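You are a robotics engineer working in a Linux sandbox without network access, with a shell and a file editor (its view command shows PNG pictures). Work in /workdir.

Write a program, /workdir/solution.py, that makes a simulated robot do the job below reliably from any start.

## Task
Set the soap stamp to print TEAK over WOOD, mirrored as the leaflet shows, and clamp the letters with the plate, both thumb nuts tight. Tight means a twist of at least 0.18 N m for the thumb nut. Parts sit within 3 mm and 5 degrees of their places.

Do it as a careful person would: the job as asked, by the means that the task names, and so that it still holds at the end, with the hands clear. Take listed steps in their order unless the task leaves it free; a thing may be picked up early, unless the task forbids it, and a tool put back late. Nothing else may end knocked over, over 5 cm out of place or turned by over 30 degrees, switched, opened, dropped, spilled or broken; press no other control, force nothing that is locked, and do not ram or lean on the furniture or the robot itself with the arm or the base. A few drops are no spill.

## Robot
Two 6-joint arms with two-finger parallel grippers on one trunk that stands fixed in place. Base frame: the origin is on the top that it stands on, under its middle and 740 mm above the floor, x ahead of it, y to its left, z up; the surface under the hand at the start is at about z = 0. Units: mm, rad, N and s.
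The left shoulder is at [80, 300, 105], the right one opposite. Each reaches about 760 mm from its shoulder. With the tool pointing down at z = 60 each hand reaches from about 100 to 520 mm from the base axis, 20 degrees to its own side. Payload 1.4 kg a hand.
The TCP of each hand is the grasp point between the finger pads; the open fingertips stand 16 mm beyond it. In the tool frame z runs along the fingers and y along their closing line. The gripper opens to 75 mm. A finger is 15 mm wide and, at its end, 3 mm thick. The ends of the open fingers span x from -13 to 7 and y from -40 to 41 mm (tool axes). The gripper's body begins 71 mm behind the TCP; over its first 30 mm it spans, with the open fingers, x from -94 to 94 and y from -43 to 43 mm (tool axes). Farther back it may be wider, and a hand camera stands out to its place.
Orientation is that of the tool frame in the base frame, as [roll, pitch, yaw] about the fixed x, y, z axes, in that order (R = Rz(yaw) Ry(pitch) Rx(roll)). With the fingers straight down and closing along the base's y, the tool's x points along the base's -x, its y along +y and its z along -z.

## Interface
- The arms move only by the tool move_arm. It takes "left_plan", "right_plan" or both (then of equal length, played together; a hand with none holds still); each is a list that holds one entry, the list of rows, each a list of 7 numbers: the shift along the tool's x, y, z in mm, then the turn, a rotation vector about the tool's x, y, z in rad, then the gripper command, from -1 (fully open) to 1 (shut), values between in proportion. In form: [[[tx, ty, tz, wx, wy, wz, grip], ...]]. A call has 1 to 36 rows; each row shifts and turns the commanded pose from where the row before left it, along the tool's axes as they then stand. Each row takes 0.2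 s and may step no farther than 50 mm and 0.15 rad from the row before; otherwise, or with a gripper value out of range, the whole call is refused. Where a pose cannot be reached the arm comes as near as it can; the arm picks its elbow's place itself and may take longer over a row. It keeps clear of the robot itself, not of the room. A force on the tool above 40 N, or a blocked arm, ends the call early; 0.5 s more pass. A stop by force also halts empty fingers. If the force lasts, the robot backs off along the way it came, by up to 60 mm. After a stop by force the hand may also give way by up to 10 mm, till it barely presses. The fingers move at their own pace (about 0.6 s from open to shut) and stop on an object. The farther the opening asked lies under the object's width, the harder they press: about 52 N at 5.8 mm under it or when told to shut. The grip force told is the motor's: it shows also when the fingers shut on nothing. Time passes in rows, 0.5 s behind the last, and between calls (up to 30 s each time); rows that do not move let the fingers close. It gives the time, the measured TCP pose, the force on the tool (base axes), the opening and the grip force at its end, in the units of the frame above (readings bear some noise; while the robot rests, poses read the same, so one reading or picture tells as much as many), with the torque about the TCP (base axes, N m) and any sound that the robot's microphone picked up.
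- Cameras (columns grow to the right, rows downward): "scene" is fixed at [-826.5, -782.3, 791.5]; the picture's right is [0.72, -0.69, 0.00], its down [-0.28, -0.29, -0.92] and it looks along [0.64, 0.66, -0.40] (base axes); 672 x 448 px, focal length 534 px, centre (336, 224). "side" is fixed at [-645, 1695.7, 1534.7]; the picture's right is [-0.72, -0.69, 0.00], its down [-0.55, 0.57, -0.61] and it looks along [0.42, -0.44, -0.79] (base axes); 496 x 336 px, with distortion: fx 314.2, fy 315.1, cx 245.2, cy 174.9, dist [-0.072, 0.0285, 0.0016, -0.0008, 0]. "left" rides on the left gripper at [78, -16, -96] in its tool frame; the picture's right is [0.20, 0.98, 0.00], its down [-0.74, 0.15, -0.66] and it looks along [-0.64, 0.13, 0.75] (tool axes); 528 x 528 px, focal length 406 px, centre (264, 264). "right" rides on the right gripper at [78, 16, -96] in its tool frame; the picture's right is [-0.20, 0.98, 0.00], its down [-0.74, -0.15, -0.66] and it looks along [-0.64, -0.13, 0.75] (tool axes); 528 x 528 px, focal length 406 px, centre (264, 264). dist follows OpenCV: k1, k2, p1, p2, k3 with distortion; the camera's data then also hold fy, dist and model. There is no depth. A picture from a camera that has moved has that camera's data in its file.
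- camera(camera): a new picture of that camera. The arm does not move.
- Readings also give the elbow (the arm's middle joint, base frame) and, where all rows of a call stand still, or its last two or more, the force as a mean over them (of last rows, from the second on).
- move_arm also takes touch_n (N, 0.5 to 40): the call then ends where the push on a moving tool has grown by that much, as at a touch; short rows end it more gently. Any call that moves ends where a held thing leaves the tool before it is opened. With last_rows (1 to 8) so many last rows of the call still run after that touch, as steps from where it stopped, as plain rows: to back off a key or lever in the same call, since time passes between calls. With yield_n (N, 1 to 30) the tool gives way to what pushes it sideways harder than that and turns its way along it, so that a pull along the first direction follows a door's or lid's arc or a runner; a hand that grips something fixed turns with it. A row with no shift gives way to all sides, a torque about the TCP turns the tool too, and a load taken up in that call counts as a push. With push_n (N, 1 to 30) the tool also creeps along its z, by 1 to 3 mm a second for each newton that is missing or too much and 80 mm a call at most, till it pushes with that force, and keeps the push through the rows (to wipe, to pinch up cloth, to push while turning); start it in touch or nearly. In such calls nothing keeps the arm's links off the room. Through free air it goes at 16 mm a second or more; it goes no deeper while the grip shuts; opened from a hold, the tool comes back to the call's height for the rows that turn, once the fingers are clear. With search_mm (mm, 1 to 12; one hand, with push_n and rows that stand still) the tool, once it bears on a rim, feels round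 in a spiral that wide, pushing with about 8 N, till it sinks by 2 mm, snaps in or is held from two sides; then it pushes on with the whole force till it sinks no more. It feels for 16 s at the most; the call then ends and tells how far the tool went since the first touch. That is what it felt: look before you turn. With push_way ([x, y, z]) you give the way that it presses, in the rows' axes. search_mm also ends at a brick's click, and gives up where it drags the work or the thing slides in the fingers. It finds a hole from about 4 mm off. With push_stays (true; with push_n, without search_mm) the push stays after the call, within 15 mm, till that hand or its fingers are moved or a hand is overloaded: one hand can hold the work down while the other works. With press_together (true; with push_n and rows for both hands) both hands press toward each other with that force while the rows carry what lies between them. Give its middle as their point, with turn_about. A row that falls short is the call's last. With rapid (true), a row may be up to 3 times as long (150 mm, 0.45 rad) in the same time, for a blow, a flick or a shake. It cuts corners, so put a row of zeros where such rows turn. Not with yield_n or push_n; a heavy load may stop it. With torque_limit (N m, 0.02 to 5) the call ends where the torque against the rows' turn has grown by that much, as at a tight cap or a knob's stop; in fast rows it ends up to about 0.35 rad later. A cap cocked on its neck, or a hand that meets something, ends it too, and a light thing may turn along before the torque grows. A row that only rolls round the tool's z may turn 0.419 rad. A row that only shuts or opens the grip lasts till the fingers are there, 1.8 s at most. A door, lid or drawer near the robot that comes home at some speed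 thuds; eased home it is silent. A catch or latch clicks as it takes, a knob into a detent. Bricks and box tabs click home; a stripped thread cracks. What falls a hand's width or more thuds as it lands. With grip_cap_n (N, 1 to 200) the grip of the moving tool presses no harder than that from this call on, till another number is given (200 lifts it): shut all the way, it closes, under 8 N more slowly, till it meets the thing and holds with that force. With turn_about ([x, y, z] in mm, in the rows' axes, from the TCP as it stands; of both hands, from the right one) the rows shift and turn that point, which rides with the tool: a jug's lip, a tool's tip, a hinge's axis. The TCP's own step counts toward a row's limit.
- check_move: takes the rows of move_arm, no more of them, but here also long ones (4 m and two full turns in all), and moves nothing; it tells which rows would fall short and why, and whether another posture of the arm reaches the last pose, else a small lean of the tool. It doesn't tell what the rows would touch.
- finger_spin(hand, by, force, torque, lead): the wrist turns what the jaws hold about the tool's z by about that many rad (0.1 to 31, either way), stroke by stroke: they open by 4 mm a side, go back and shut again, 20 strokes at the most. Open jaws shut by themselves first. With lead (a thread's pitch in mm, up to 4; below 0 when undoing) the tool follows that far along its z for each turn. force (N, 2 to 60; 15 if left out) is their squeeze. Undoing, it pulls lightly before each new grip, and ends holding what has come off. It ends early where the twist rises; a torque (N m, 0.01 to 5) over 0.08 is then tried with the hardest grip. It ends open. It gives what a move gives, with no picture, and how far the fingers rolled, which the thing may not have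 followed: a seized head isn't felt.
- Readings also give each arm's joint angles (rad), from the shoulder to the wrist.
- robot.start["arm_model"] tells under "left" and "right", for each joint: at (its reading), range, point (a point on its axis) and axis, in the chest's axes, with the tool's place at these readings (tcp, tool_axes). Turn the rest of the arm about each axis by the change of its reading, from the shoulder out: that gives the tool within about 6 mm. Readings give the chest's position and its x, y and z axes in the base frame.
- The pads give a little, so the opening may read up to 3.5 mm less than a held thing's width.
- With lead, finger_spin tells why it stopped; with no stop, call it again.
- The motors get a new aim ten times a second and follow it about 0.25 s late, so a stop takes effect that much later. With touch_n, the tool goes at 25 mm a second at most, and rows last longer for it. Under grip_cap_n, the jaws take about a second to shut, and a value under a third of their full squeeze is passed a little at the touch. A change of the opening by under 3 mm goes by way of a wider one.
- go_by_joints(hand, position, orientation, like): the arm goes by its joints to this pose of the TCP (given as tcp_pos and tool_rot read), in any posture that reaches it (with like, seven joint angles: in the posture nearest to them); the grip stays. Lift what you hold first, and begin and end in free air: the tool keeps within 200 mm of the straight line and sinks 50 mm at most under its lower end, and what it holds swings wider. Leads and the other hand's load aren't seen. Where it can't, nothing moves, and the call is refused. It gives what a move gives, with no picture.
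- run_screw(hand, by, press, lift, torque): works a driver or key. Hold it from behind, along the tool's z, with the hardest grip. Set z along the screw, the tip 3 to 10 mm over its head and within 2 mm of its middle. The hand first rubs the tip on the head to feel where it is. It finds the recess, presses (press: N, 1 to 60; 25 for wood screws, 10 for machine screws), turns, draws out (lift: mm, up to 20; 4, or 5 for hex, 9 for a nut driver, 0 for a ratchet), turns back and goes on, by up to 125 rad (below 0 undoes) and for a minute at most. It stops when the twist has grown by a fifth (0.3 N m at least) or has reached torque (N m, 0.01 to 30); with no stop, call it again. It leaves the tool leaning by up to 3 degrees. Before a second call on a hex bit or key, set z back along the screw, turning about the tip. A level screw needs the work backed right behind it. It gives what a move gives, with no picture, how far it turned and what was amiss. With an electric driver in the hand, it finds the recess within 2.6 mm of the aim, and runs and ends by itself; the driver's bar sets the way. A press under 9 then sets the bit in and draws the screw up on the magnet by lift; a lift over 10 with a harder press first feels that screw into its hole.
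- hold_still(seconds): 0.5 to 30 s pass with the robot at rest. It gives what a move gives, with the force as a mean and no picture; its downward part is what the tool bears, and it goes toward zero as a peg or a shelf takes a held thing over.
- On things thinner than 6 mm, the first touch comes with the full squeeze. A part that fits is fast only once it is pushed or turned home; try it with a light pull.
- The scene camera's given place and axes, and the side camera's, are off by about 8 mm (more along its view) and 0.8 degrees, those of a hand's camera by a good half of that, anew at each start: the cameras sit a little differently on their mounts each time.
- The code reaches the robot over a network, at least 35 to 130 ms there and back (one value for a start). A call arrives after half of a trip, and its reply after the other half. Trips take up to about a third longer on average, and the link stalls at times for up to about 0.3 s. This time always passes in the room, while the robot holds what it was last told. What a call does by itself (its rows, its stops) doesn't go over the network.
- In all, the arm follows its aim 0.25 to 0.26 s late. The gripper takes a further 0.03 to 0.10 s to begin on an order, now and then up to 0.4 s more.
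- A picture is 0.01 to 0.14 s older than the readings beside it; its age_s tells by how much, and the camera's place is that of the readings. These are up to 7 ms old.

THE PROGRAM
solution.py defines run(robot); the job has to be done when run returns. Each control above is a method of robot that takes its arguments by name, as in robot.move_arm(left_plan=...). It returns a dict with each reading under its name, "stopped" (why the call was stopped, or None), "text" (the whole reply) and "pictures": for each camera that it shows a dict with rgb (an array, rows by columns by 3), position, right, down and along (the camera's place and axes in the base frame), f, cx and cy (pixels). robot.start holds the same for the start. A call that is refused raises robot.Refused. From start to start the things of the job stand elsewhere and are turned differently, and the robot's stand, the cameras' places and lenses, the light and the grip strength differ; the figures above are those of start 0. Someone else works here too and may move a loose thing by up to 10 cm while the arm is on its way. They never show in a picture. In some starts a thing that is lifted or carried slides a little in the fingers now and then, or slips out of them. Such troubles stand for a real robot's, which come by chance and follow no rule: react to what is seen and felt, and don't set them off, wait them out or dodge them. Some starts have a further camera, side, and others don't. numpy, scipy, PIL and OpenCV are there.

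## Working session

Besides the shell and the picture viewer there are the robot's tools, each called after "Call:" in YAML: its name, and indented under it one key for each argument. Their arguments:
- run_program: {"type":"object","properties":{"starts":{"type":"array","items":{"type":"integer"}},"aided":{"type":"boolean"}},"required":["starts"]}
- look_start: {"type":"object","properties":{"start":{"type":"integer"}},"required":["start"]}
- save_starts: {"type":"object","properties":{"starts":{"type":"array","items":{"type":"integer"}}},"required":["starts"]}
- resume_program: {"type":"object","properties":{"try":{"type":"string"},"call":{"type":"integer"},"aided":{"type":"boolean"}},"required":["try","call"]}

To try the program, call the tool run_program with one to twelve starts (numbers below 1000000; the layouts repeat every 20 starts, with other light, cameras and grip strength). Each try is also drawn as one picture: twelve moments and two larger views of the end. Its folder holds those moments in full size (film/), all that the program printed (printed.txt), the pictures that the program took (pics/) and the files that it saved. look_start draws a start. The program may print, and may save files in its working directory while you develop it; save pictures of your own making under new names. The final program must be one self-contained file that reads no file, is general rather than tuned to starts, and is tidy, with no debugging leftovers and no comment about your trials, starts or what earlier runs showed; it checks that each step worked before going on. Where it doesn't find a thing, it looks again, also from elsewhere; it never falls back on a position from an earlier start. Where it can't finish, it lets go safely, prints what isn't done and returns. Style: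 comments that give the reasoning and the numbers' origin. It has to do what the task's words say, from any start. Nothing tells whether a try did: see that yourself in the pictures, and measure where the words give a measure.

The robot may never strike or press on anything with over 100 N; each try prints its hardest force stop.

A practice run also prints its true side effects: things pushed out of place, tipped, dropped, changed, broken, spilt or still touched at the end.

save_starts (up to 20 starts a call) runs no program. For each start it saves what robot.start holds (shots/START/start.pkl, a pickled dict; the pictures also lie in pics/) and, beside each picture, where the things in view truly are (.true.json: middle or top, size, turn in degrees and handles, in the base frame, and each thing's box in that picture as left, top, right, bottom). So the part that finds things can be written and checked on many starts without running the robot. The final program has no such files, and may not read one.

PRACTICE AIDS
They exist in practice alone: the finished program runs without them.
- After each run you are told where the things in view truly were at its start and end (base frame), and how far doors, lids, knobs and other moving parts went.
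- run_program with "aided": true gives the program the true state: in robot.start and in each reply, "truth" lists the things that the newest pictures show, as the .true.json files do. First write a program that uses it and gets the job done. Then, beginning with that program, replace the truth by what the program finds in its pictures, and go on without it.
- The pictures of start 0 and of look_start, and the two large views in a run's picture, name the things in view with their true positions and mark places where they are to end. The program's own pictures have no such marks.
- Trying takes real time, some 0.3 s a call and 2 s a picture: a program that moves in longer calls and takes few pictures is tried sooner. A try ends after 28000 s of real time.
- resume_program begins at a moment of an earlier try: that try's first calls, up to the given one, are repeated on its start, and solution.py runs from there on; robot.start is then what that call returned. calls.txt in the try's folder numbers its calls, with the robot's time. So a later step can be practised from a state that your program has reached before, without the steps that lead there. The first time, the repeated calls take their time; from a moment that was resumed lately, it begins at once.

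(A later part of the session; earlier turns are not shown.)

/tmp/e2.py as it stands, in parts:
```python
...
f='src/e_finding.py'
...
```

```bash
cd /workdir; for d in runs/032_*; do echo "$d printed: $(wc -c < $d/printed.txt) $(head -c 300 $d/printed.txt)"; done; head -c 1500 runs/032_start304/calls.txt; echo; tail -n 12 runs/032_start304/calls.txt | cut -c1-300; ls runs/032_start304 runs/032_start304/film; cat dev/sheet.py
```

```text
runs/032_start300 printed: 0 
runs/032_start301 printed: 0 
runs/032_start302 printed: 0 
runs/032_start303 printed: 0 
runs/032_start304 printed: 0 
runs/032_start305 printed: 0 
runs/032_start306 printed: 0 
runs/032_start307 printed: 0 
runs/032_start308 printed: 0 
runs/032_start309 printed: 0 
runs/032_start310 printed: 0 
runs/032_start311 printed: 0 
1 0.1 s camera
2 2.9 s move_arm
3 3.0 s camera
4 5.6 s move_arm
5 5.7 s camera
6 8.3 s move_arm
7 8.3 s camera
8 10.9 s move_arm
9 11.0 s camera
10 13.8 s move_arm
11 13.9 s camera
12 16.7 s move_arm
13 16.8 s camera
14 16.9 s camera
15 19.7 s move_arm
16 19.8 s camera
17 22.4 s move_arm
18 22.5 s camera
19 25.1 s move_arm
20 25.2 s camera
21 27.8 s move_arm
22 27.9 s camera
23 30.6 s move_arm
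24 30.7 s camera
25 33.5 s move_arm
26 33.6 s camera
27 37.1 s move_arm
28 40.3 s move_arm
29 40.3 s camera
30 44.7 s move_arm
31 44.8 s camera
32 50.9 s move_arm
33 51.0 s camera
34 54.5 s move_arm
35 54.6 s camera
36 58.5 s move_arm
37 58.6 s camera
38 62.8 s move_arm
39 67.4 s move_arm
40 67.5 s camera
41 71.8 s move_arm
42 71.9 s camera
43 76.6 s move_arm
44 76.7 s camera
45 79.9 s move_arm
46 80.0 s camera
47 87.0 s move_arm
48 87.0 s camera
49 110.6 s move_arm
50 110.7 s camera
51 113.3 s move_arm
52 113.4 s camera
53 115.8 s move_arm
54 116.8 s move_arm
55 118.0 s move_arm
56 118.1 s camera
57 124.5 s move_arm
58 124.6 s camera
59 127.2 s move_arm
60 128.2 s move_arm
61 129.6 s move_arm
62 131.0 s move_arm
63 136.6 s move_arm
64 141.8 s move_arm
65 141.8 s camera
66 143.9 s move_arm
67 144.0 s camera
68 145.9 s move_arm
69 146.9 s move_arm
70 148.1 s move_arm
71 148.2 s camera
72 150.3 s move_arm
73 153.7 s move_arm
74 154.9 s move_arm
75 155.0 s camera
76 161.1 s move_arm
77 161.2 s camera
78 169.5 s move_arm
79 176.3 s move_arm
80 177.5 s move_arm
81 177.6 s camera
82 185.5 s m
772 1545.6 s move_arm
773 1546.6 s move_arm
774 1551.6 s move_arm
775 1552.7 s move_arm
776 1555.2 s move_arm
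777 1556.2 s move_arm
778 1557.9 s move_arm
779 1559.7 s move_arm
780 1561.4 s move_arm
781 1562.4 s move_arm
782 1563.7 s move_arm
783 1568.4 s move_arm
runs/032_start304:
calls.txt
film
film.png
pics
printed.txt
solution.py

runs/032_start304/film:
00_0s.png
01_34s.png
02_87s.png
03_185s.png
04_271s.png
05_389s.png
06_537s.png
07_743s.png
08_976s.png
09_1202s.png
10_1406s.png
11_1568s.png
import cv2,numpy as np,glob,sys
run,a,b=sys.argv[1],int(sys.argv[2]),int(sys.argv[3]);w=int(sys.argv[4]) if len(sys.argv)>4 else 200;cols=int(sys.argv[5]) if len(sys.argv)>5 else 8
fs=sorted(glob.glob(f'runs/{run}/pics/*.png'),key=lambda f:int(f.split('/')[-1].split('_')[0]))
print(len(fs));sel=list(enumerate(fs))[a:b] if b else list(enumerate(fs))[a:]
ims=[cv2.putText(cv2.resize(cv2.imread(f)[::-1,::-1],(w,w),interpolation=cv2.INTER_AREA),'%d:%s'%(i,f.split('/')[-1][:5]),(3,16),0,.5,(0,255,255),2) for i,f in sel]
ims+=[ims[0]*0]*(-len(ims)%cols)
cv2.imwrite('pics/m.png',np.vstack([np.hstack(ims[i:i+cols]) for i in range(0,len(ims),cols)]))
```

View /workdir/runs/032_start304/film.png

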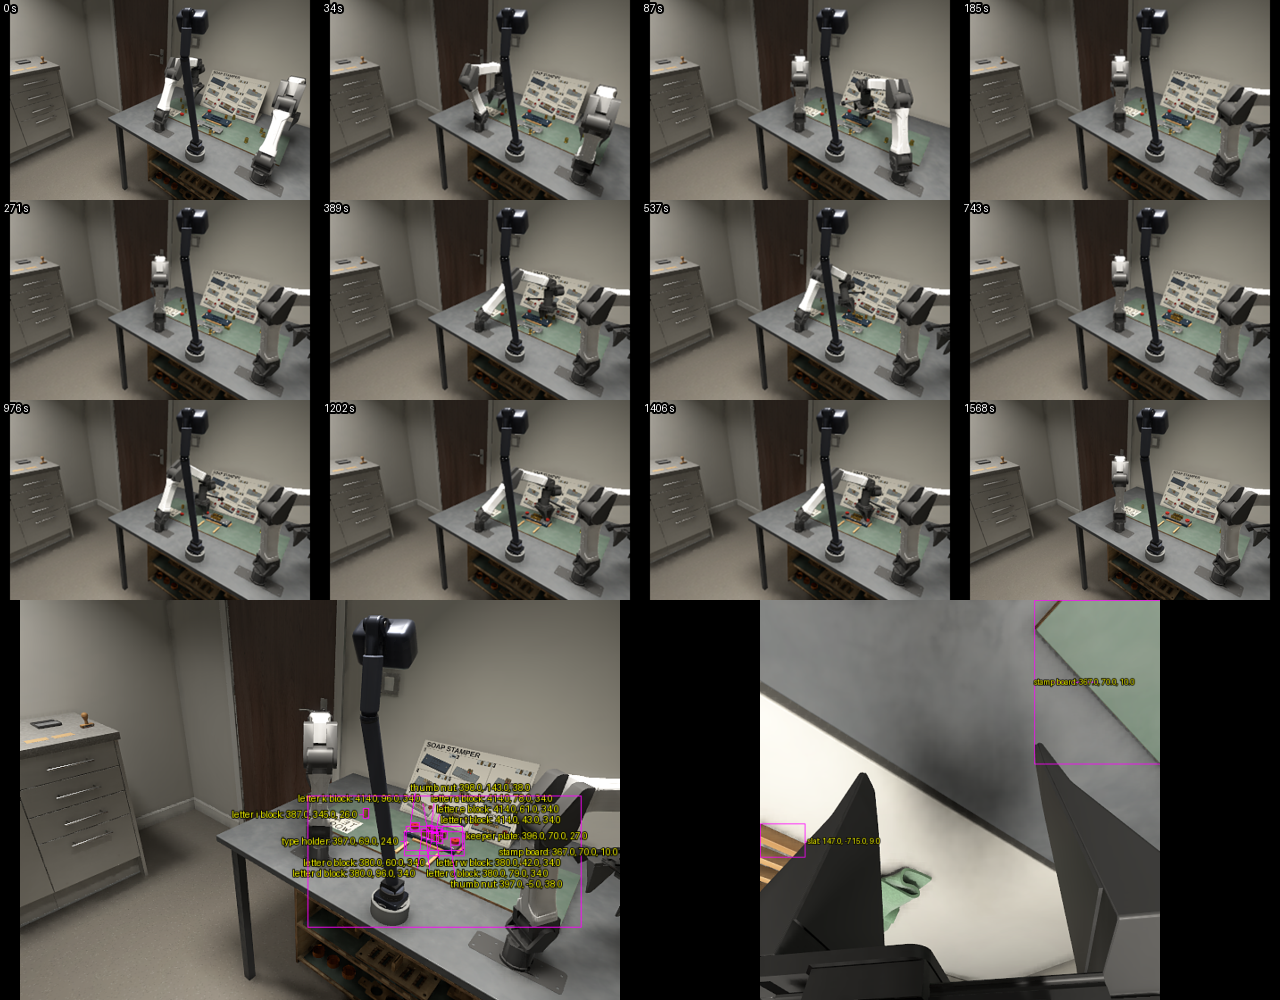

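```bash
cd /workdir; cat > /tmp/ends.py <<'EOF'
import cv2,numpy as np,glob,sys
ims=[]
for d in sorted(glob.glob(f'runs/{sys.argv[1]}_*')):
    fs=sorted(glob.glob(d+'/pics/*.png'),key=lambda f:int(f.split('/')[-1].split('_')[0]))
    ims.append(cv2.putText(cv2.resize(cv2.imread(fs[-1])[::-1,::-1],(380,380),interpolation=cv2.INTER_AREA),d[-3:]+' n=%d'%len(fs),(3,16),0,.6,(0,255,255),2))
ims+=[ims[0]*0]*(-len(ims)%4)
cv2.imwrite('pics/ends.png',np.vstack([np.hstack(ims[i:i+4]) for i in range(0,len(ims),4)]))
EOF
python3 /tmp/ends.py 032; python3 dev/sheet.py 032_start304 24 0 110 14; grep -h -i "tight\|twist" runs/02[5-9]*/log.txt 2>/dev/null | tail -20; ls runs | cut -c1-3 | uniq | tr '\n' ' '
```

```text
130
[c577 p107 t1195]    twist [-0.49  0.11 -0.02  0.25  0.03  2.11] [-0.19  0.    0.29] [-2.4  2.1 -0.1] 26.2
[c489 p117 t1002]    twist [ 0.57  0.29 -0.02  0.27 -0.1   2.4 ] [0.17 0.06 0.29] [1.9 0.1 0.5] 26.3
[c581 p134 t1301]    twist [-0.13  0.93  0.02 -0.04  0.14  2.8 ] [-0.17 -0.02  0.33] [1.6 2.6 2.6] 25.9
[c401 p100 t852]    twist [ 0.75  0.39  0.    0.12 -0.08  2.51] [0.07 0.22 0.31] [0.  0.7 0. ] 26.0
[c614 p105 t1280]    twist [-0.22  0.28  0.01  0.1  -0.14  2.11] [-0.02 -0.23  0.28] [-3.1 -2.6  0.1] 26.6
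[c430 p108 t892]    twist [0.44 0.38 0.19 0.26 0.24 2.17] [-0.02  0.22  0.27] [0.5 1.1 0.2] 26.1
[c605 p112 t1248]    twist [-0.32  0.26 -0.11  0.14 -0.3   2.51] [-0.24 -0.25  0.31] [ 1.2  0.  -0.4] 26.1
[c566 p114 t1105]    twist [-0.41  0.3   0.2   0.44  0.02  2.05] [-0.25  0.38  0.28] [3.3 1.2 1.1] 26.2
[c639 p122 t1338]    twist [-0.42  0.95  0.12  0.09  0.01  2.8 ] [-0.18 -0.05  0.44] [-1.6  1.3  0. ] 26.2
[c529 p94 t1003]    twist [-0.55  0.48  0.03  0.2  -0.16  2.92] [-0.32  0.35  0.28] [-0.7 -0.1  0.1] 26.3
[c585 p98 t1202]    twist [-0.12  0.63 -0.09  0.07  0.02  2.68] [-0.14 -0.03  0.33] [-2.8  0.  -0.8] 26.8
[c403 p92 t848]    twist [ 0.44  0.07 -0.1  -0.01 -0.04  2.17] [0.15 0.36 0.22] [ 1.8 -0.7  1.1] 26.2
[c474 p100 t1075]    twist [-0.13  0.48  0.01  0.08 -0.14  2.56] [-0.06 -0.14  0.33] [-3.4 -0.3  0.3] 26.0
[c566 p146 t1208]    twist [ 0.36  0.04  0.2   0.26 -0.12  2.39] [0.24 0.35 0.3 ] [ 3.4 -2.8 -0.3] 26.2
[c623 p150 t1412]    twist [-0.46  0.67 -0.17  0.1  -0.14  2.63] [-0.06 -0.05  0.37] [-1.8  0.7 -0.5] 25.9
[c394 p98 t830]    twist [-0.69  0.45 -0.2   0.17  0.01  2.4 ] [0.03 0.1  0.28] [ 1.  -2.3  2.3] 25.9
[c561 p102 t1182]    twist [-0.25  0.48  0.    0.22 -0.09  2.  ] [-0.29  0.08  0.26] [-1.1  1.4 -0.2] 26.5
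[c566 p102 t1190]    twist [-0.22  0.22 -0.1   0.44 -0.07  2.51] [-0.1  -0.27  0.33] [-2.1  1.5 -0.1] 26.6
[c443 p111 t960]    twist [-0.   -0.02 -0.3   0.21 -0.02  2.68] [0.02 0.06 0.36] [ 1.  -0.3 -0.1] 26.4
[c501 p115 t1170]    twist [ 0.08  0.56 -0.09 -0.04 -0.09  2.85] [ 0.04 -0.02  0.34] [-2.1  0.2 -0.2] 26.4
002 003 004 005 006 007 008 009 010 011 012 013 014 015 016 017 018 019 020 021 022 023 024 025 026 027 028 029 030 031 032 
```

View /workdir/pics/ends.png

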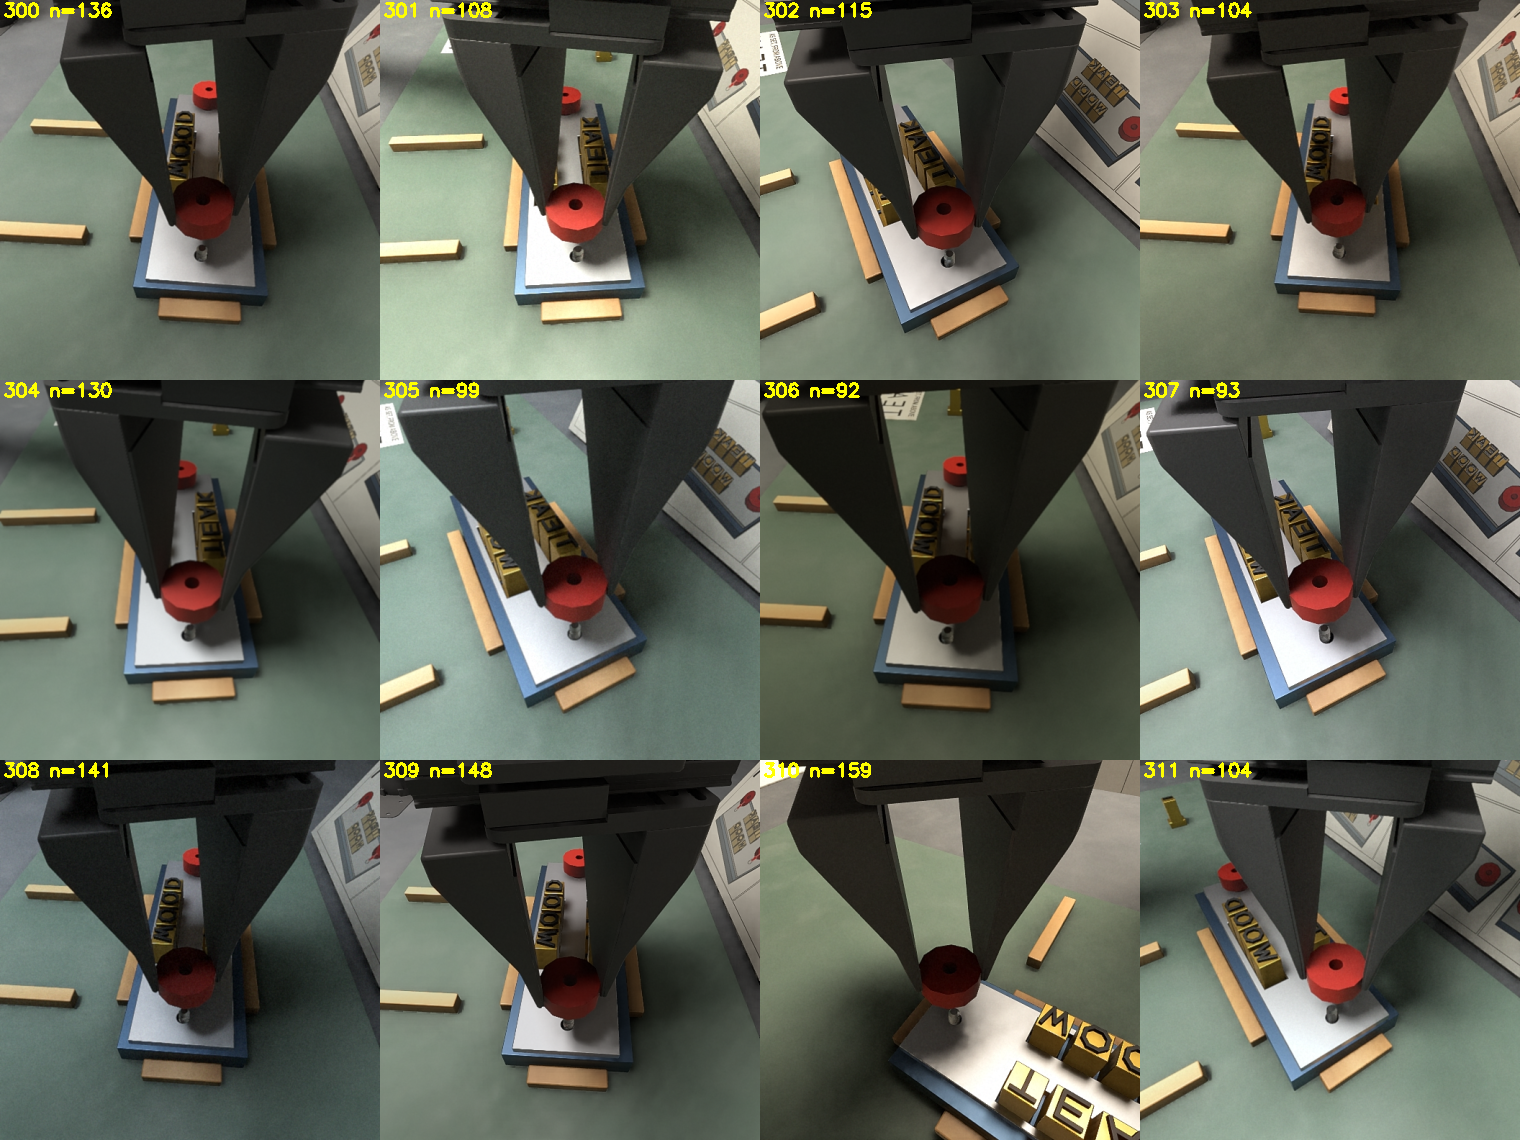

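View /workdir/pics/m.png

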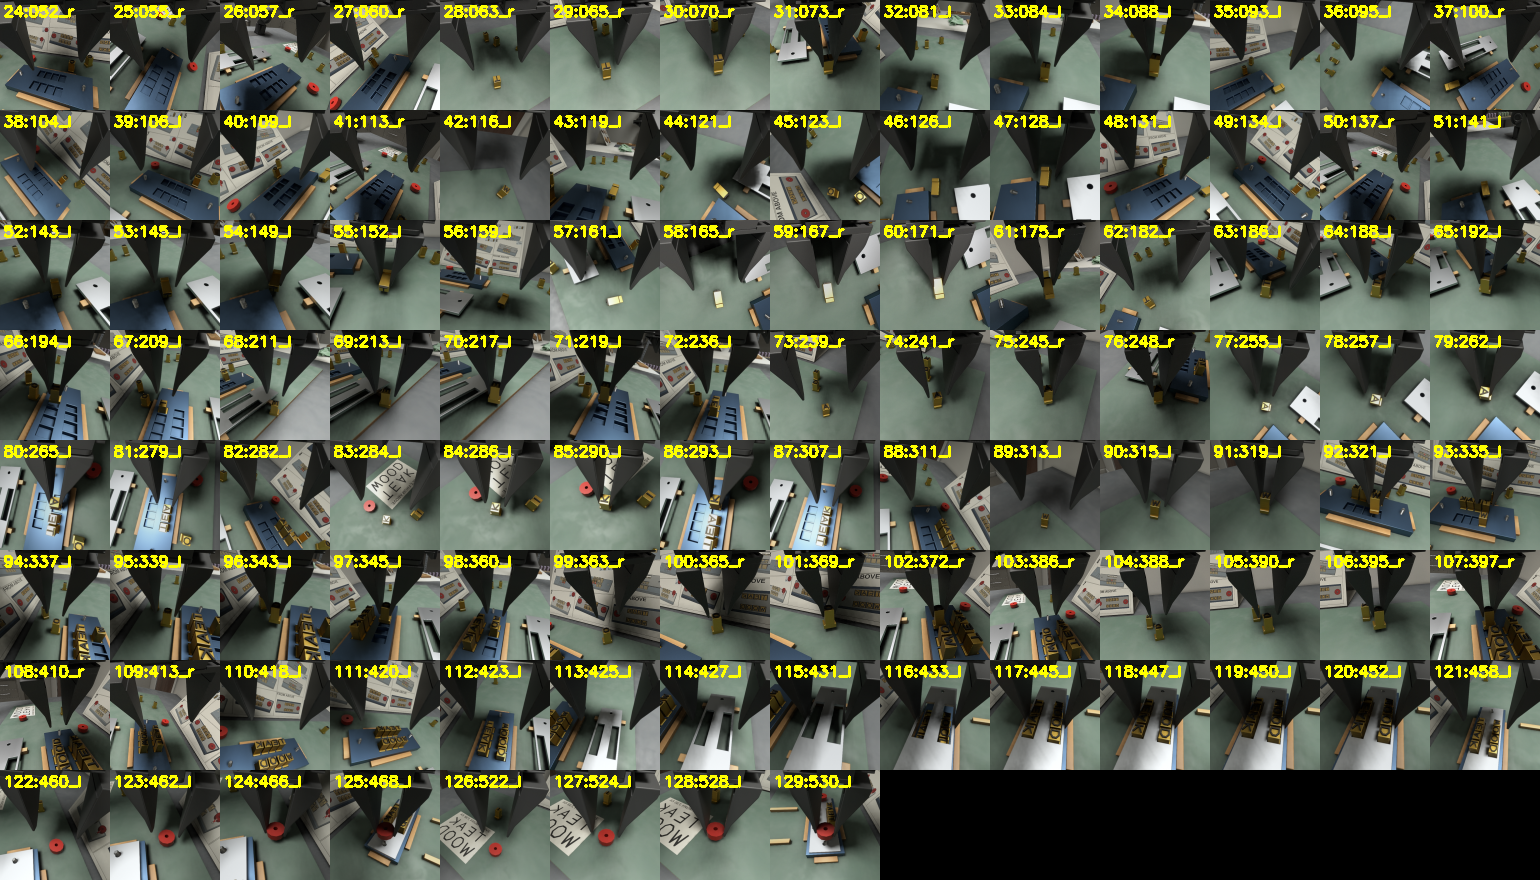

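Call:
run_program:
  starts: [312,313,314,315,316,317,318,319,330,332,335,338]

```text
start 312: the program ran to its end; ended at 1117 s after 500 calls; force stops 0; side effects: none; picture: runs/033_start312/film.png
truly, at the start (base frame, mm): letter t block middle [434.0, -159.0, 26.0], turned -168.0 degrees; letter e block middle [150.0, 152.0, 17.0], turned 122.0 degrees; letter a block middle [298.0, -141.0, 26.0], turned 121.0 degrees; letter k block middle [235.0, 360.0, 26.0], turned 27.0 degrees; letter w block middle [427.0, 125.0, 26.0], turned -71.0 degrees; letter o block middle [260.0, -74.0, 26.0], turned 103.0 degrees; letter o block middle [457.0, 34.0, 26.0], turned 150.0 degrees; letter d block middle [447.0, 164.0, 26.0], turned 9.0 degrees; keeper plate middle [232.0, 120.0, 22.0], turned -90.0 degrees; thumb nut middle [280.0, 353.0, 17.0], turned 33.0 degrees; thumb nut middle [208.0, -85.0, 17.0], turned 81.0 degrees; letter l block middle [402.0, 340.0, 26.0], turned -90.0 degrees; letter i block middle [337.0, 395.0, 26.0], turned 90.0 degrees; letter n block middle [402.0, -155.0, 26.0], turned -90.0 degrees; type holder middle [347.0, 120.0, 24.0], turned -90.0 degrees; stamp board middle [317.0, 120.0, 10.0], turned -90.0 degrees
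truly, at the end (base frame, mm): letter t block middle [365.0, 93.0, 34.0], turned -90.0 degrees; letter e block middle [365.0, 110.0, 34.0], turned -90.0 degrees; letter a block middle [365.0, 129.0, 34.0], turned -90.0 degrees; letter k block middle [365.0, 147.0, 34.0], turned -90.0 degrees; letter w block middle [331.0, 93.0, 34.0], turned -90.0 degrees; letter o block middle [331.0, 111.0, 34.0], turned 90.0 degrees; letter o block middle [331.0, 129.0, 34.0], turned 89.0 degrees; letter d block middle [331.0, 147.0, 34.0], turned -90.0 degrees; keeper plate middle [348.0, 119.0, 27.0], turned -90.0 degrees; thumb nut middle [348.0, 46.0, 38.0], turned -61.0 degrees; thumb nut middle [348.0, 194.0, 38.0], turned 149.0 degrees; letter i block middle [337.0, 395.0, 26.0], turned 90.0 degrees; letter l block middle [402.0, 340.0, 26.0], turned -90.0 degrees; slat middle [97.0, -665.0, 9.0], turned -92.0 degrees; stamp board middle [317.0, 120.0, 10.0], turned -90.0 degrees; type holder middle [348.0, 120.0, 24.0], turned -90.0 degrees

start 313: the program ran to its end; ended at 1236 s after 541 calls; force stops 0; side effects: none; picture: runs/033_start313/film.png
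truly, at the start (base frame, mm): letter t block middle [204.0, -167.0, 17.0], turned -160.0 degrees; letter e block middle [408.0, 123.0, 26.0], turned -174.0 degrees; letter a block middle [336.0, -291.0, 26.0], turned -141.0 degrees; letter k block middle [465.0, 311.0, 26.0], turned 9.0 degrees; letter w block middle [391.0, 289.0, 26.0], turned 38.0 degrees; letter o block middle [383.0, -269.0, 26.0], turned -105.0 degrees; letter o block middle [220.0, 9.0, 26.0], turned 168.0 degrees; letter d block middle [422.0, -177.0, 26.0], turned 103.0 degrees; keeper plate middle [282.0, -30.0, 22.0], turned -90.0 degrees; thumb nut middle [374.0, 186.0, 17.0], turned 140.0 degrees; thumb nut middle [289.0, -274.0, 17.0], turned 140.0 degrees; letter n block middle [452.0, -305.0, 26.0], turned -90.0 degrees; letter i block middle [387.0, 245.0, 26.0], turned 90.0 degrees; letter l block middle [452.0, 190.0, 26.0], turned -90.0 degrees; type holder middle [397.0, -30.0, 24.0], turned -90.0 degrees; stamp board middle [367.0, -30.0, 10.0], turned -90.0 degrees
truly, at the end (base frame, mm): letter t block middle [414.0, -57.0, 34.0], turned -90.0 degrees; letter e block middle [414.0, -39.0, 34.0], turned -91.0 degrees; letter a block middle [414.0, -21.0, 34.0], turned -91.0 degrees; letter k block middle [415.0, -3.0, 34.0], turned -91.0 degrees; letter w block middle [380.0, -56.0, 34.0], turned -91.0 degrees; letter o block middle [380.0, -39.0, 34.0], turned -91.0 degrees; letter o block middle [380.0, -21.0, 34.0], turned 89.0 degrees; letter d block middle [381.0, -3.0, 34.0], turned -91.0 degrees; keeper plate middle [397.0, -29.0, 27.0], turned -91.0 degrees; thumb nut middle [396.0, -104.0, 38.0], turned -62.0 degrees; thumb nut middle [398.0, 44.0, 38.0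], turned 28.0 degrees; letter i block middle [387.0, 245.0, 26.0], turned 90.0 degrees; letter n block middle [452.0, -305.0, 26.0], turned -90.0 degrees; letter l block middle [452.0, 190.0, 26.0], turned -90.0 degrees; stamp board middle [367.0, -30.0, 10.0], turned -90.0 degrees; slat middle [147.0, -815.0, 9.0], turned -92.0 degrees

start 314: the program ran to its end; ended at 1828 s after 789 calls; force stops 0; side effects: none; picture: runs/033_start314/film.png
truly, at the start (base frame, mm): letter t block middle [139.0, -132.0, 17.0], turned 24.0 degrees; letter e block middle [442.0, -218.0, 26.0], turned 33.0 degrees; letter a block middle [482.0, -238.0, 26.0], turned -142.0 degrees; letter k block middle [471.0, 197.0, 26.0], turned -155.0 degrees; letter w block middle [362.0, 228.0, 26.0], turned 101.0 degrees; letter o block middle [180.0, -161.0, 9.0], turned 63.0 degrees; letter o block middle [516.0, 175.0, 26.0], turned 12.0 degrees; keeper plate middle [282.0, -80.0, 22.0], turned -90.0 degrees; thumb nut middle [335.0, 137.0, 17.0], turned 171.0 degrees; thumb nut middle [480.0, -397.0, 17.0], turned -26.0 degrees; letter n block middle [452.0, -355.0, 26.0], turned -90.0 degrees; letter i block middle [387.0, 195.0, 26.0], turned 90.0 degrees; letter l block middle [452.0, 140.0, 26.0], turned -90.0 degrees; type holder middle [397.0, -80.0, 24.0], turned -90.0 degrees; stamp board middle [367.0, -80.0, 10.0], turned -90.0 degrees; leaflet middle [632.0, -80.0, 133.0], turned -90.0 degrees
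truly, at the end (base frame, mm): letter t block middle [413.0, -108.0, 34.0], turned -91.0 degrees; letter e block middle [414.0, -89.0, 34.0], turned -91.0 degrees; letter a block middle [414.0, -71.0, 34.0], turned -91.0 degrees; letter k block middle [414.0, -53.0, 34.0], turned -91.0 degrees; letter w block middle [380.0, -107.0, 34.0], turned -91.0 degrees; letter o block middle [380.0, -89.0, 34.0], turned -91.0 degrees; letter o block middle [380.0, -71.0, 34.0], turned -91.0 degrees; keeper plate middle [397.0, -80.0, 27.0], turned -91.0 degrees; thumb nut middle [396.0, -154.0, 38.0], turned 89.0 degrees; thumb nut middle [398.0, -6.0, 38.0], turned -31.0 degrees; letter n block middle [452.0, -355.0, 26.0], turned -90.0 degrees; letter i block middle [387.0, 195.0, 26.0], turned 90.0 degrees; letter l block middle [452.0, 140.0, 26.0], turned -90.0 degrees; stamp board middle [367.0, -80.0, 10.0], turned -90.0 degrees; type holder middle [397.0, -80.0, 24.0], turned -91.0 degrees

start 315: the program ran to its end; ended at 1103 s after 479 calls; force stops 0; side effects: none; picture: runs/033_start315/film.png
truly, at the start (base frame, mm): letter t block middle [491.0, -86.0, 26.0], turned -127.0 degrees; letter e block middle [359.0, 282.0, 26.0], turned -137.0 degrees; letter a block middle [289.0, -221.0, 26.0], turned 119.0 degrees; letter k block middle [529.0, 307.0, 17.0], turned -24.0 degrees; letter w block middle [459.0, 65.0, 26.0], turned 103.0 degrees; letter o block middle [502.0, -325.0, 26.0], turned -110.0 degrees; letter o block middle [274.0, 171.0, 26.0], turned -118.0 degrees; letter d block middle [378.0, -350.0, 26.0], turned 62.0 degrees; keeper plate middle [282.0, -30.0, 22.0], turned -90.0 degrees; thumb nut middle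 [491.0, 218.0, 17.0], turned 6.0 degrees; thumb nut middle [209.0, -18.0, 12.0], turned 24.0 degrees; letter i block middle [387.0, 245.0, 26.0], turned 90.0 degrees; letter n block middle [452.0, -305.0, 26.0], turned -90.0 degrees; letter l block middle [452.0, 190.0, 26.0], turned -90.0 degrees; type holder middle [397.0, -30.0, 24.0], turned -90.0 degrees; stamp board middle [367.0, -30.0, 10.0], turned -90.0 degrees
truly, at the end (base frame, mm): letter t block middle [414.0, -57.0, 34.0], turned -90.0 degrees; letter e block middle [414.0, -39.0, 34.0], turned -91.0 degrees; letter a block middle [414.0, -21.0, 34.0], turned -91.0 degrees; letter k block middle [415.0, -3.0, 34.0], turned -91.0 degrees; letter w block middle [380.0, -56.0, 34.0], turned -90.0 degrees; letter o block middle [380.0, -20.0, 34.0], turned -92.0 degrees; letter o block middle [380.0, -39.0, 34.0], turned 89.0 degrees; letter d block middle [380.0, -2.0, 34.0], turned -92.0 degrees; keeper plate middle [397.0, -30.0, 27.0], turned -91.0 degrees; thumb nut middle [398.0, 44.0, 38.0], turned -62.0 degrees; thumb nut middle [396.0, -104.0, 38.0], turned -93.0 degrees; letter i block middle [387.0, 245.0, 26.0], turned 90.0 degrees; letter n block middle [452.0, -305.0, 26.0], turned -90.0 degrees; letter l block middle [452.0, 190.0, 26.0], turned -90.0 degrees; stamp board middle [367.0, -30.0, 10.0], turned -90.0 degrees; slat middle [147.0, -815.0, 9.0], turned -92.0 degrees

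start 316: the program ran to its end; ended at 1308 s after 589 calls; force stops 0; side effects: none; picture: runs/033_start316/film.png
truly, at the start (base frame, mm): letter t block middle [373.0, -291.0, 26.0], turned 61.0 degrees; letter e block middle [386.0, 150.0, 26.0], turned -131.0 degrees; letter a block middle [493.0, -167.0, 26.0], turned 92.0 degrees; letter k block middle [479.0, -20.0, 26.0], turned -58.0 degrees; letter w block middle [192.0, 62.0, 8.0], turned -24.0 degrees; letter o block middle [314.0, -217.0, 26.0], turned -112.0 degrees; letter o block middle [382.0, 237.0, 26.0], turned -128.0 degrees; letter d block middle [492.0, -380.0, 26.0], turned 158.0 degrees; keeper plate middle [282.0, -80.0, 22.0], turned -90.0 degrees; thumb nut middle [333.0, 178.0, 17.0], turned 177.0 degrees; thumb nut middle [239.0, -266.0, 17.0], turned 46.0 degrees; letter n block middle [452.0, -355.0, 26.0], turned -90.0 degrees; letter i block middle [387.0, 195.0, 26.0], turned 90.0 degrees; letter l block middle [452.0, 140.0, 26.0], turned -90.0 degrees; type holder middle [397.0, -80.0, 24.0], turned -90.0 degrees; stamp board middle [367.0, -80.0, 10.0], turned -90.0 degrees
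truly, at the end (base frame, mm): letter t block middle [413.0, -107.0, 34.0], turned -91.0 degrees; letter e block middle [413.0, -89.0, 34.0], turned -91.0 degrees; letter a block middle [414.0, -71.0, 34.0], turned -91.0 degrees; letter k block middle [414.0, -53.0, 34.0], turned -91.0 degrees; letter w block middle [380.0, -107.0, 34.0], turned -90.0 degrees; letter o block middle [380.0, -71.0, 34.0], turned -90.0 degrees; letter o block middle [380.0, -89.0, 34.0], turned 90.0 degrees; letter d block middle [380.0, -53.0, 34.0], turned -91.0 degrees; keeper plate middle [396.0, -79.0, 27.0], turned -91.0 degrees; thumb nut middle [398.0, -6.0, 38.0], turned -61.0 degrees; thumb nut middle [396.0, -154.0, 38.0], turned 178.0 degrees; letter n block middle [452.0, -355.0, 26.0], turned -90.0 degrees; letter i block middle [387.0, 195.0, 26.0], turned 90.0 degrees; stamp board middle [367.0, -80.0, 10.0], turned -90.0 degrees; letter l block middle [452.0, 140.0, 26.0], turned -90.0 degrees; type holder middle [397.0, -80.0, 24.0], turned -91.0 degrees

start 317: the program ran to its end; ended at 1184 s after 563 calls; force stops 0; side effects: none; picture: runs/033_start317/film.png
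truly, at the start (base frame, mm): letter t block middle [421.0, -96.0, 26.0], turned 150.0 degrees; letter e block middle [307.0, 315.0, 26.0], turned -156.0 degrees; letter a block middle [224.0, -23.0, 26.0], turned -172.0 degrees; letter k block middle [236.0, 202.0, 26.0], turned -48.0 degrees; letter w block middle [376.0, 289.0, 26.0], turned 57.0 degrees; letter o block middle [342.0, -191.0, 26.0], turned 177.0 degrees; letter o block middle [470.0, 367.0, 26.0], turned 68.0 degrees; letter d block middle [429.0, -253.0, 26.0], turned 1.0 degrees; keeper plate middle [282.0, 70.0, 22.0], turned -90.0 degrees; thumb nut middle [359.0, 245.0, 17.0], turned -139.0 degrees; thumb nut middle [291.0, -201.0, 17.0], turned -115.0 degrees; letter i block middle [387.0, 345.0, 26.0], turned 90.0 degrees; letter l block middle [452.0, 290.0, 26.0], turned -90.0 degrees; letter n block middle [452.0, -205.0, 26.0], turned -90.0 degrees; type holder middle [397.0, 70.0, 24.0], turned -90.0 degrees; stamp board middle [367.0, 70.0, 10.0], turned -90.0 degrees
truly, at the end (base frame, mm): letter t block middle [414.0, 43.0, 34.0], turned -91.0 degrees; letter e block middle [414.0, 62.0, 34.0], turned -91.0 degrees; letter a block middle [414.0, 80.0, 34.0], turned -91.0 degrees; letter k block middle [414.0, 98.0, 34.0], turned -91.0 degrees; letter w block middle [380.0, 44.0, 34.0], turned -91.0 degrees; letter o block middle [380.0, 62.0, 34.0], turned -91.0 degrees; letter o block middle [380.0, 80.0, 34.0], turned -91.0 degrees; letter d block middle [380.0, 98.0, 34.0], turned -90.0 degrees; keeper plate middle [397.0, 71.0, 27.0], turned -91.0 degrees; thumb nut middle [398.0, 144.0, 38.0], turned -1.0 degrees; thumb nut middle [396.0, -4.0, 38.0], turned -67.0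 degrees; letter i block middle [387.0, 345.0, 26.0], turned 90.0 degrees; letter l block middle [452.0, 290.0, 26.0], turned -90.0 degrees; slat middle [147.0, -715.0, 9.0], turned -92.0 degrees; letter n block middle [452.0, -205.0, 26.0], turned -90.0 degrees; stamp board middle [367.0, 70.0, 10.0], turned -90.0 degrees

start 318: the program ran to its end; ended at 1563 s after 699 calls; force stops 0; side effects: none; picture: runs/033_start318/film.png
truly, at the start (base frame, mm): letter t block middle [195.0, -145.0, 8.0], turned 162.0 degrees; letter e block middle [510.0, 340.0, 26.0], turned -101.0 degrees; letter a block middle [461.0, -96.0, 26.0], turned -65.0 degrees; letter k block middle [242.0, 257.0, 26.0], turned 84.0 degrees; letter w block middle [490.0, 247.0, 26.0], turned -60.0 degrees; letter o block middle [322.0, -192.0, 26.0], turned -101.0 degrees; letter o block middle [186.0, 27.0, 17.0], turned 43.0 degrees; letter d block middle [531.0, -183.0, 17.0], turned 163.0 degrees; keeper plate middle [282.0, 70.0, 22.0], turned -90.0 degrees; thumb nut middle [221.0, -72.0, 17.0], turned 52.0 degrees; thumb nut middle [357.0, -248.0, 17.0], turned -175.0 degrees; letter i block middle [387.0, 345.0, 26.0], turned 90.0 degrees; letter l block middle [452.0, 290.0, 26.0], turned -90.0 degrees; letter n block middle [452.0, -205.0, 26.0], turned -90.0 degrees; type holder middle [397.0, 70.0, 24.0], turned -90.0 degrees; stamp board middle [367.0, 70.0, 10.0], turned -90.0 degrees
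truly, at the end (base frame, mm): letter t block middle [414.0, 44.0, 34.0], turned -90.0 degrees; letter e block middle [413.0, 62.0, 34.0], turned -90.0 degrees; letter a block middle [413.0, 80.0, 34.0], turned -89.0 degrees; letter k block middle [414.0, 97.0, 34.0], turned -90.0 degrees; letter w block middle [380.0, 44.0, 34.0], turned -90.0 degrees; letter o block middle [380.0, 80.0, 34.0], turned 90.0 degrees; letter o block middle [380.0, 62.0, 34.0], turned 89.0 degrees; letter d block middle [380.0, 98.0, 34.0], turned -91.0 degrees; keeper plate middle [397.0, 71.0, 27.0], turned -90.0 degrees; thumb nut middle [397.0, 145.0, 38.0], turned 89.0 degrees; thumb nut middle [396.0, -3.0, 38.0], turned 88.0 degrees; letter i block middle [387.0, 345.0, 26.0], turned 90.0 degrees; letter l block middle [452.0, 290.0, 26.0], turned -90.0 degrees; slat middle [147.0, -715.0, 9.0], turned -92.0 degrees; letter n block middle [452.0, -205.0, 26.0], turned -90.0 degrees; stamp board middle [367.0, 70.0, 10.0], turned -90.0 degrees

start 319: the program ran to its end; ended at 1196 s after 549 calls; force stops 0; side effects: none; picture: runs/033_start319/film.png
truly, at the start (base frame, mm): letter t block middle [285.0, -196.0, 26.0], turned 153.0 degrees; letter e block middle [410.0, 382.0, 26.0], turned 151.0 degrees; letter a block middle [171.0, 36.0, 17.0], turned -26.0 degrees; letter k block middle [382.0, 171.0, 26.0], turned -168.0 degrees; letter w block middle [549.0, 269.0, 9.0], turned 58.0 degrees; letter o block middle [408.0, -106.0, 26.0], turned 59.0 degrees; letter o block middle [422.0, 180.0, 26.0], turned 75.0 degrees; letter d block middle [232.0, -156.0, 26.0], turned -87.0 degrees; keeper plate middle [282.0, 20.0, 22.0],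 turned -90.0 degrees; thumb nut middle [493.0, 208.0, 17.0], turned -67.0 degrees; thumb nut middle [452.0, -147.0, 17.0], turned -34.0 degrees; letter i block middle [387.0, 295.0, 26.0], turned 90.0 degrees; letter n block middle [452.0, -255.0, 26.0], turned -90.0 degrees; letter l block middle [452.0, 240.0, 26.0], turned -90.0 degrees; type holder middle [397.0, 20.0, 24.0], turned -90.0 degrees; stamp board middle [367.0, 20.0, 10.0], turned -90.0 degrees
truly, at the end (base frame, mm): letter t block middle [414.0, -7.0, 34.0], turned -91.0 degrees; letter e block middle [414.0, 11.0, 34.0], turned -91.0 degrees; letter a block middle [414.0, 29.0, 34.0], turned -91.0 degrees; letter k block middle [414.0, 47.0, 34.0], turned -91.0 degrees; letter w block middle [380.0, -7.0, 34.0], turned -92.0 degrees; letter o block middle [380.0, 12.0, 34.0], turned 88.0 degrees; letter o block middle [380.0, 29.0, 34.0], turned -91.0 degrees; letter d block middle [380.0, 47.0, 34.0], turned -92.0 degrees; keeper plate middle [397.0, 19.0, 27.0], turned -91.0 degrees; thumb nut middle [398.0, 94.0, 38.0], turned 85.0 degrees; thumb nut middle [396.0, -54.0, 38.0], turned -2.0 degrees; letter i block middle [387.0, 295.0, 26.0], turned 90.0 degrees; letter n block middle [452.0, -255.0, 26.0], turned -90.0 degrees; letter l block middle [452.0, 240.0, 26.0], turned -90.0 degrees; slat middle [147.0, -765.0, 9.0], turned -92.0 degrees; short divider middle [212.0, -280.0, -270.0], turned -90.0 degrees

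start 330: the program ran to its end; ended at 1275 s after 580 calls; force stops 0; side effects: none; picture: runs/033_start330/film.png
truly, at the start (base frame, mm): letter t block middle [364.0, -248.0, 26.0], turned 38.0 degrees; letter e block middle [249.0, -175.0, 17.0], turned 15.0 degrees; letter a block middle [450.0, -266.0, 26.0], turned -59.0 degrees; letter k block middle [190.0, 63.0, 26.0], turned -107.0 degrees; letter w block middle [202.0, 124.0, 26.0], turned -106.0 degrees; letter o block middle [555.0, -310.0, 26.0], turned -96.0 degrees; letter o block middle [405.0, 219.0, 17.0], turned -89.0 degrees; letter d block middle [476.0, 13.0, 26.0], turned 80.0 degrees; keeper plate middle [362.0, -175.0, 22.0], turned -45.0 degrees; thumb nut middle [222.0, -55.0, 17.0], turned 159.0 degrees; thumb nut middle [405.0, -308.0, 17.0], turned -33.0 degrees; stamp board middle [422.0, -115.0, 10.0], turned -45.0 degrees; letter l block middle [327.0, 100.0, 26.0], turned -45.0 degrees; type holder middle [443.0, -94.0, 24.0], turned -45.0 degrees; letter i block middle [242.0, 93.0, 26.0], turned 135.0 degrees; letter n block middle [677.0, -250.0, 26.0], turned -45.0 degrees
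truly, at the end (base frame, mm): letter t block middle [474.0, -102.0, 34.0], turned -46.0 degrees; letter e block middle [461.0, -89.0, 34.0], turned -46.0 degrees; letter a block middle [449.0, -76.0, 34.0], turned -46.0 degrees; letter k block middle [436.0, -63.0, 34.0], turned -46.0 degrees; letter w block middle [450.0, -126.0, 34.0], turned -46.0 degrees; letter o block middle [425.0, -100.0, 34.0], turned 134.0 degrees; letter o block middle [437.0, -113.0, 34.0], turned 134.0 degrees; letter d block middle [412.0, -87.0, 34.0], turned -45.0 degrees; keeper plate middle [443.0, -93.0, 27.0], turned 134.0 degrees; thumb nut middle [391.0, -41.0, 38.0], turned 52.0 degrees; thumb nut middle [495.0, -147.0, 38.0], turned 124.0 degrees; letter i block middle [242.0, 93.0, 26.0], turned 135.0 degrees; door lever middle [114.0, 766.0, 281.0], turned to -0.0 degrees (shut 0.0, open 40.0); letter l block middle [327.0, 100.0, 26.0], turned -45.0 degrees; stamp board middle [422.0, -115.0, 10.0], turned -45.0 degrees; type holder middle [443.0, -94.0, 24.0], turned -46.0 degrees
truly, parts that move: door lever turns from 0 (shut) to 40 (open) degrees: -0 at the start, -0 to -0 on the way, -0 at the end

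start 332: the program ran to its end; ended at 1257 s after 554 calls; force stops 0; side effects: none; picture: runs/033_start332/film.png
truly, at the start (base frame, mm): letter t block middle [434.0, -159.0, 26.0], turned -168.0 degrees; letter e block middle [150.0, 152.0, 17.0], turned 122.0 degrees; letter a block middle [298.0, -141.0, 26.0], turned 121.0 degrees; letter k block middle [235.0, 360.0, 26.0], turned 27.0 degrees; letter w block middle [427.0, 125.0, 26.0], turned -71.0 degrees; letter o block middle [260.0, -74.0, 26.0], turned 103.0 degrees; letter o block middle [457.0, 34.0, 26.0], turned 150.0 degrees; letter d block middle [447.0, 164.0, 26.0], turned 9.0 degrees; keeper plate middle [232.0, 120.0, 22.0], turned -90.0 degrees; thumb nut middle [280.0, 353.0, 17.0], turned 33.0 degrees; thumb nut middle [208.0, -85.0, 17.0], turned 81.0 degrees; letter l block middle [402.0, 340.0, 26.0], turned -90.0 degrees; letter i block middle [337.0, 395.0, 26.0], turned 90.0 degrees; letter n block middle [402.0, -155.0, 26.0], turned -90.0 degrees; type holder middle [347.0, 120.0, 24.0], turned -90.0 degrees; stamp board middle [317.0, 120.0, 10.0], turned -90.0 degrees
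truly, at the end (base frame, mm): letter t block middle [364.0, 92.0, 34.0], turned -91.0 degrees; letter e block middle [364.0, 110.0, 34.0], turned -91.0 degrees; letter a block middle [364.0, 128.0, 34.0], turned -91.0 degrees; letter w block middle [330.0, 92.0, 34.0], turned -91.0 degrees; letter o block middle [330.0, 110.0, 34.0], turned 89.0 degrees; letter o block middle [330.0, 128.0, 34.0], turned 89.0 degrees; letter d block middle [330.0, 146.0, 34.0], turned -91.0 degrees; keeper plate middle [347.0, 119.0, 27.0], turned -91.0 degrees; thumb nut middle [346.0, 45.0, 38.0], turned -2.0 degrees; thumb nut middle [348.0, 193.0, 38.0], turned 147.0 degrees; letter i block middle [337.0, 395.0, 26.0], turned 90.0 degrees; letter l block middle [402.0, 340.0, 26.0], turned -90.0 degrees; slat middle [97.0, -665.0, 9.0], turned -92.0 degrees; stamp board middle [317.0, 120.0, 10.0], turned -90.0 degrees; type holder middle [347.0, 119.0, 24.0], turned -91.0 degrees; letter n block middle [402.0, -155.0, 26.0], turned -90.0 degrees

start 335: the program ran to its end; ended at 1700 s after 691 calls; force stops 0; side effects: st nut1 on the floor; picture: runs/033_start335/film.png
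truly, at the start (base frame, mm): letter t block middle [491.0, -86.0, 26.0], turned -127.0 degrees; letter e block middle [359.0, 282.0, 26.0], turned -137.0 degrees; letter a block middle [289.0, -221.0, 26.0], turned 119.0 degrees; letter k block middle [529.0, 307.0, 17.0], turned -24.0 degrees; letter w block middle [459.0, 65.0, 26.0], turned 103.0 degrees; letter o block middle [502.0, -325.0, 26.0], turned -110.0 degrees; letter o block middle [274.0, 171.0, 26.0], turned -118.0 degrees; letter d block middle [378.0, -350.0, 26.0], turned 62.0 degrees; keeper plate middle [282.0, -30.0, 22.0], turned -90.0 degrees; thumb nut middle [491.0, 218.0, 17.0], turned 6.0 degrees; thumb nut middle [209.0, -18.0, 12.0], turned 24.0 degrees; letter i block middle [387.0, 245.0, 26.0], turned 90.0 degrees; letter n block middle [452.0, -305.0, 26.0], turned -90.0 degrees; letter l block middle [452.0, 190.0, 26.0], turned -90.0 degrees; type holder middle [397.0, -30.0, 24.0], turned -90.0 degrees; stamp board middle [367.0, -30.0, 10.0], turned -90.0 degrees
truly, at the end (base frame, mm): letter t block middle [413.0, -56.0, 34.0], turned -90.0 degrees; letter e block middle [413.0, -39.0, 34.0], turned -90.0 degrees; letter a block middle [414.0, -20.0, 34.0], turned -90.0 degrees; letter k block middle [414.0, -3.0, 34.0], turned -90.0 degrees; letter w block middle [379.0, -56.0, 34.0], turned -90.0 degrees; letter o block middle [380.0, -21.0, 34.0], turned -90.0 degrees; letter o block middle [380.0, -38.0, 34.0], turned -90.0 degrees; letter d block middle [380.0, -3.0, 34.0], turned -90.0 degrees; keeper plate middle [396.0, -28.0, 28.0], turned -90.0 degrees; thumb nut middle [397.0, 45.0, 38.0], turned 147.0 degrees; thumb nut middle [-1298.0, -487.0, -726.0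], turned 4.0 degrees; letter i block middle [387.0, 245.0, 26.0], turned 90.0 degrees; letter n block middle [452.0, -305.0, 26.0], turned -90.0 degrees; letter l block middle [452.0, 190.0, 26.0], turned -90.0 degrees; short divider middle [212.0, -330.0, -270.0], turned -90.0 degrees; stamp board middle [367.0, -30.0, 10.0], turned -90.0 degrees
truly, parts that move: door lever turns from 0 (shut) to 40 (open) degrees: -0 at the start, -0 to -0 on the way, -0 at the end
Not done: thumb nut. The first of these failed, as the next part is not to be found.

start 338: the program ran to its end; ended at 1241 s after 562 calls; force stops 0; side effects: none; picture: runs/033_start338/film.png
truly, at the start (base frame, mm): letter t block middle [195.0, -145.0, 8.0], turned 162.0 degrees; letter e block middle [510.0, 340.0, 26.0], turned -101.0 degrees; letter a block middle [461.0, -96.0, 26.0], turned -65.0 degrees; letter k block middle [242.0, 257.0, 26.0], turned 84.0 degrees; letter w block middle [490.0, 247.0, 26.0], turned -60.0 degrees; letter o block middle [322.0, -192.0, 26.0], turned -101.0 degrees; letter o block middle [186.0, 27.0, 17.0], turned 43.0 degrees; letter d block middle [531.0, -183.0, 17.0], turned 163.0 degrees; keeper plate middle [282.0, 70.0, 22.0], turned -90.0 degrees; thumb nut middle [221.0, -72.0, 17.0], turned 52.0 degrees; thumb nut middle [357.0, -248.0, 17.0], turned -175.0 degrees; letter i block middle [387.0, 345.0, 26.0], turned 90.0 degrees; letter l block middle [452.0, 290.0, 26.0], turned -90.0 degrees; letter n block middle [452.0, -205.0, 26.0], turned -90.0 degrees; type holder middle [397.0, 70.0, 24.0], turned -90.0 degrees; stamp board middle [367.0, 70.0, 10.0], turned -90.0 degrees
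truly, at the end (base frame, mm): letter t block middle [414.0, 43.0, 34.0], turned -91.0 degrees; letter e block middle [414.0, 61.0, 34.0], turned -91.0 degrees; letter a block middle [414.0, 79.0, 34.0], turned -91.0 degrees; letter k block middle [414.0, 97.0, 34.0], turned -90.0 degrees; letter w block middle [380.0, 43.0, 34.0], turned -91.0 degrees; letter o block middle [380.0, 62.0, 34.0], turned -91.0 degrees; letter o block middle [380.0, 79.0, 34.0], turned 89.0 degrees; letter d block middle [380.0, 98.0, 34.0], turned -91.0 degrees; keeper plate middle [397.0, 70.0, 27.0], turned -90.0 degrees; thumb nut middle [398.0, 144.0, 38.0], turned 117.0 degrees; thumb nut middle [396.0, -4.0, 38.0], turned -91.0 degrees; slat middle [147.0, -715.0, 9.0], turned -92.0 degrees; letter n block middle [452.0, -205.0, 26.0], turned -90.0 degrees; stamp board middle [367.0, 70.0, 10.0], turned -90.0 degrees; type holder middle [397.0, 70.0, 24.0], turned -91.0 degrees; washcloth middle [306.0, -804.0, 20.0], its own corners [[313.0, -807.0, 3.0], [360.0, -908.0, 3.0], [207.0, -781.0, 3.0], [350.0, -662.0, 4.0]], 32% lying open
```

```bash
cd /workdir; for d in runs/033_*; do echo "$d printed: $(head -c 300 $d/printed.txt)"; done; python3 - <<'EOF'
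import cv2,numpy as np,glob
ims=[]
for run in ('033_start314','033_start332'):
    fs=sorted(glob.glob(f'runs/{run}/pics/*.png'),key=lambda f:int(f.split('/')[-1].split('_')[0]))
    for f in fs[-12:-7]:
        ims.append(cv2.putText(cv2.resize(cv2.imread(f)[::-1,::-1],(300,300),interpolation=cv2.INTER_AREA),run[-3:]+' '+f.split('/')[-1][:5],(3,16),0,.5,(0,255,255),2))
cv2.imwrite('pics/ends.png',np.vstack([np.hstack(ims[i:i+5]) for i in range(0,len(ims),5)]))
EOF
python3 dev/sheet.py 033_start335 -110 0 125 12
```

```text
runs/033_start312 printed: 
runs/033_start313 printed: 
runs/033_start314 printed: 
runs/033_start315 printed: 
runs/033_start316 printed: 
runs/033_start317 printed: 
runs/033_start318 printed: 
runs/033_start319 printed: 
runs/033_start330 printed: 
runs/033_start332 printed: 
runs/033_start335 printed: Not done: thumb nut. The first of these failed, as the next part is not to be found.
runs/033_start338 printed: 
214
```

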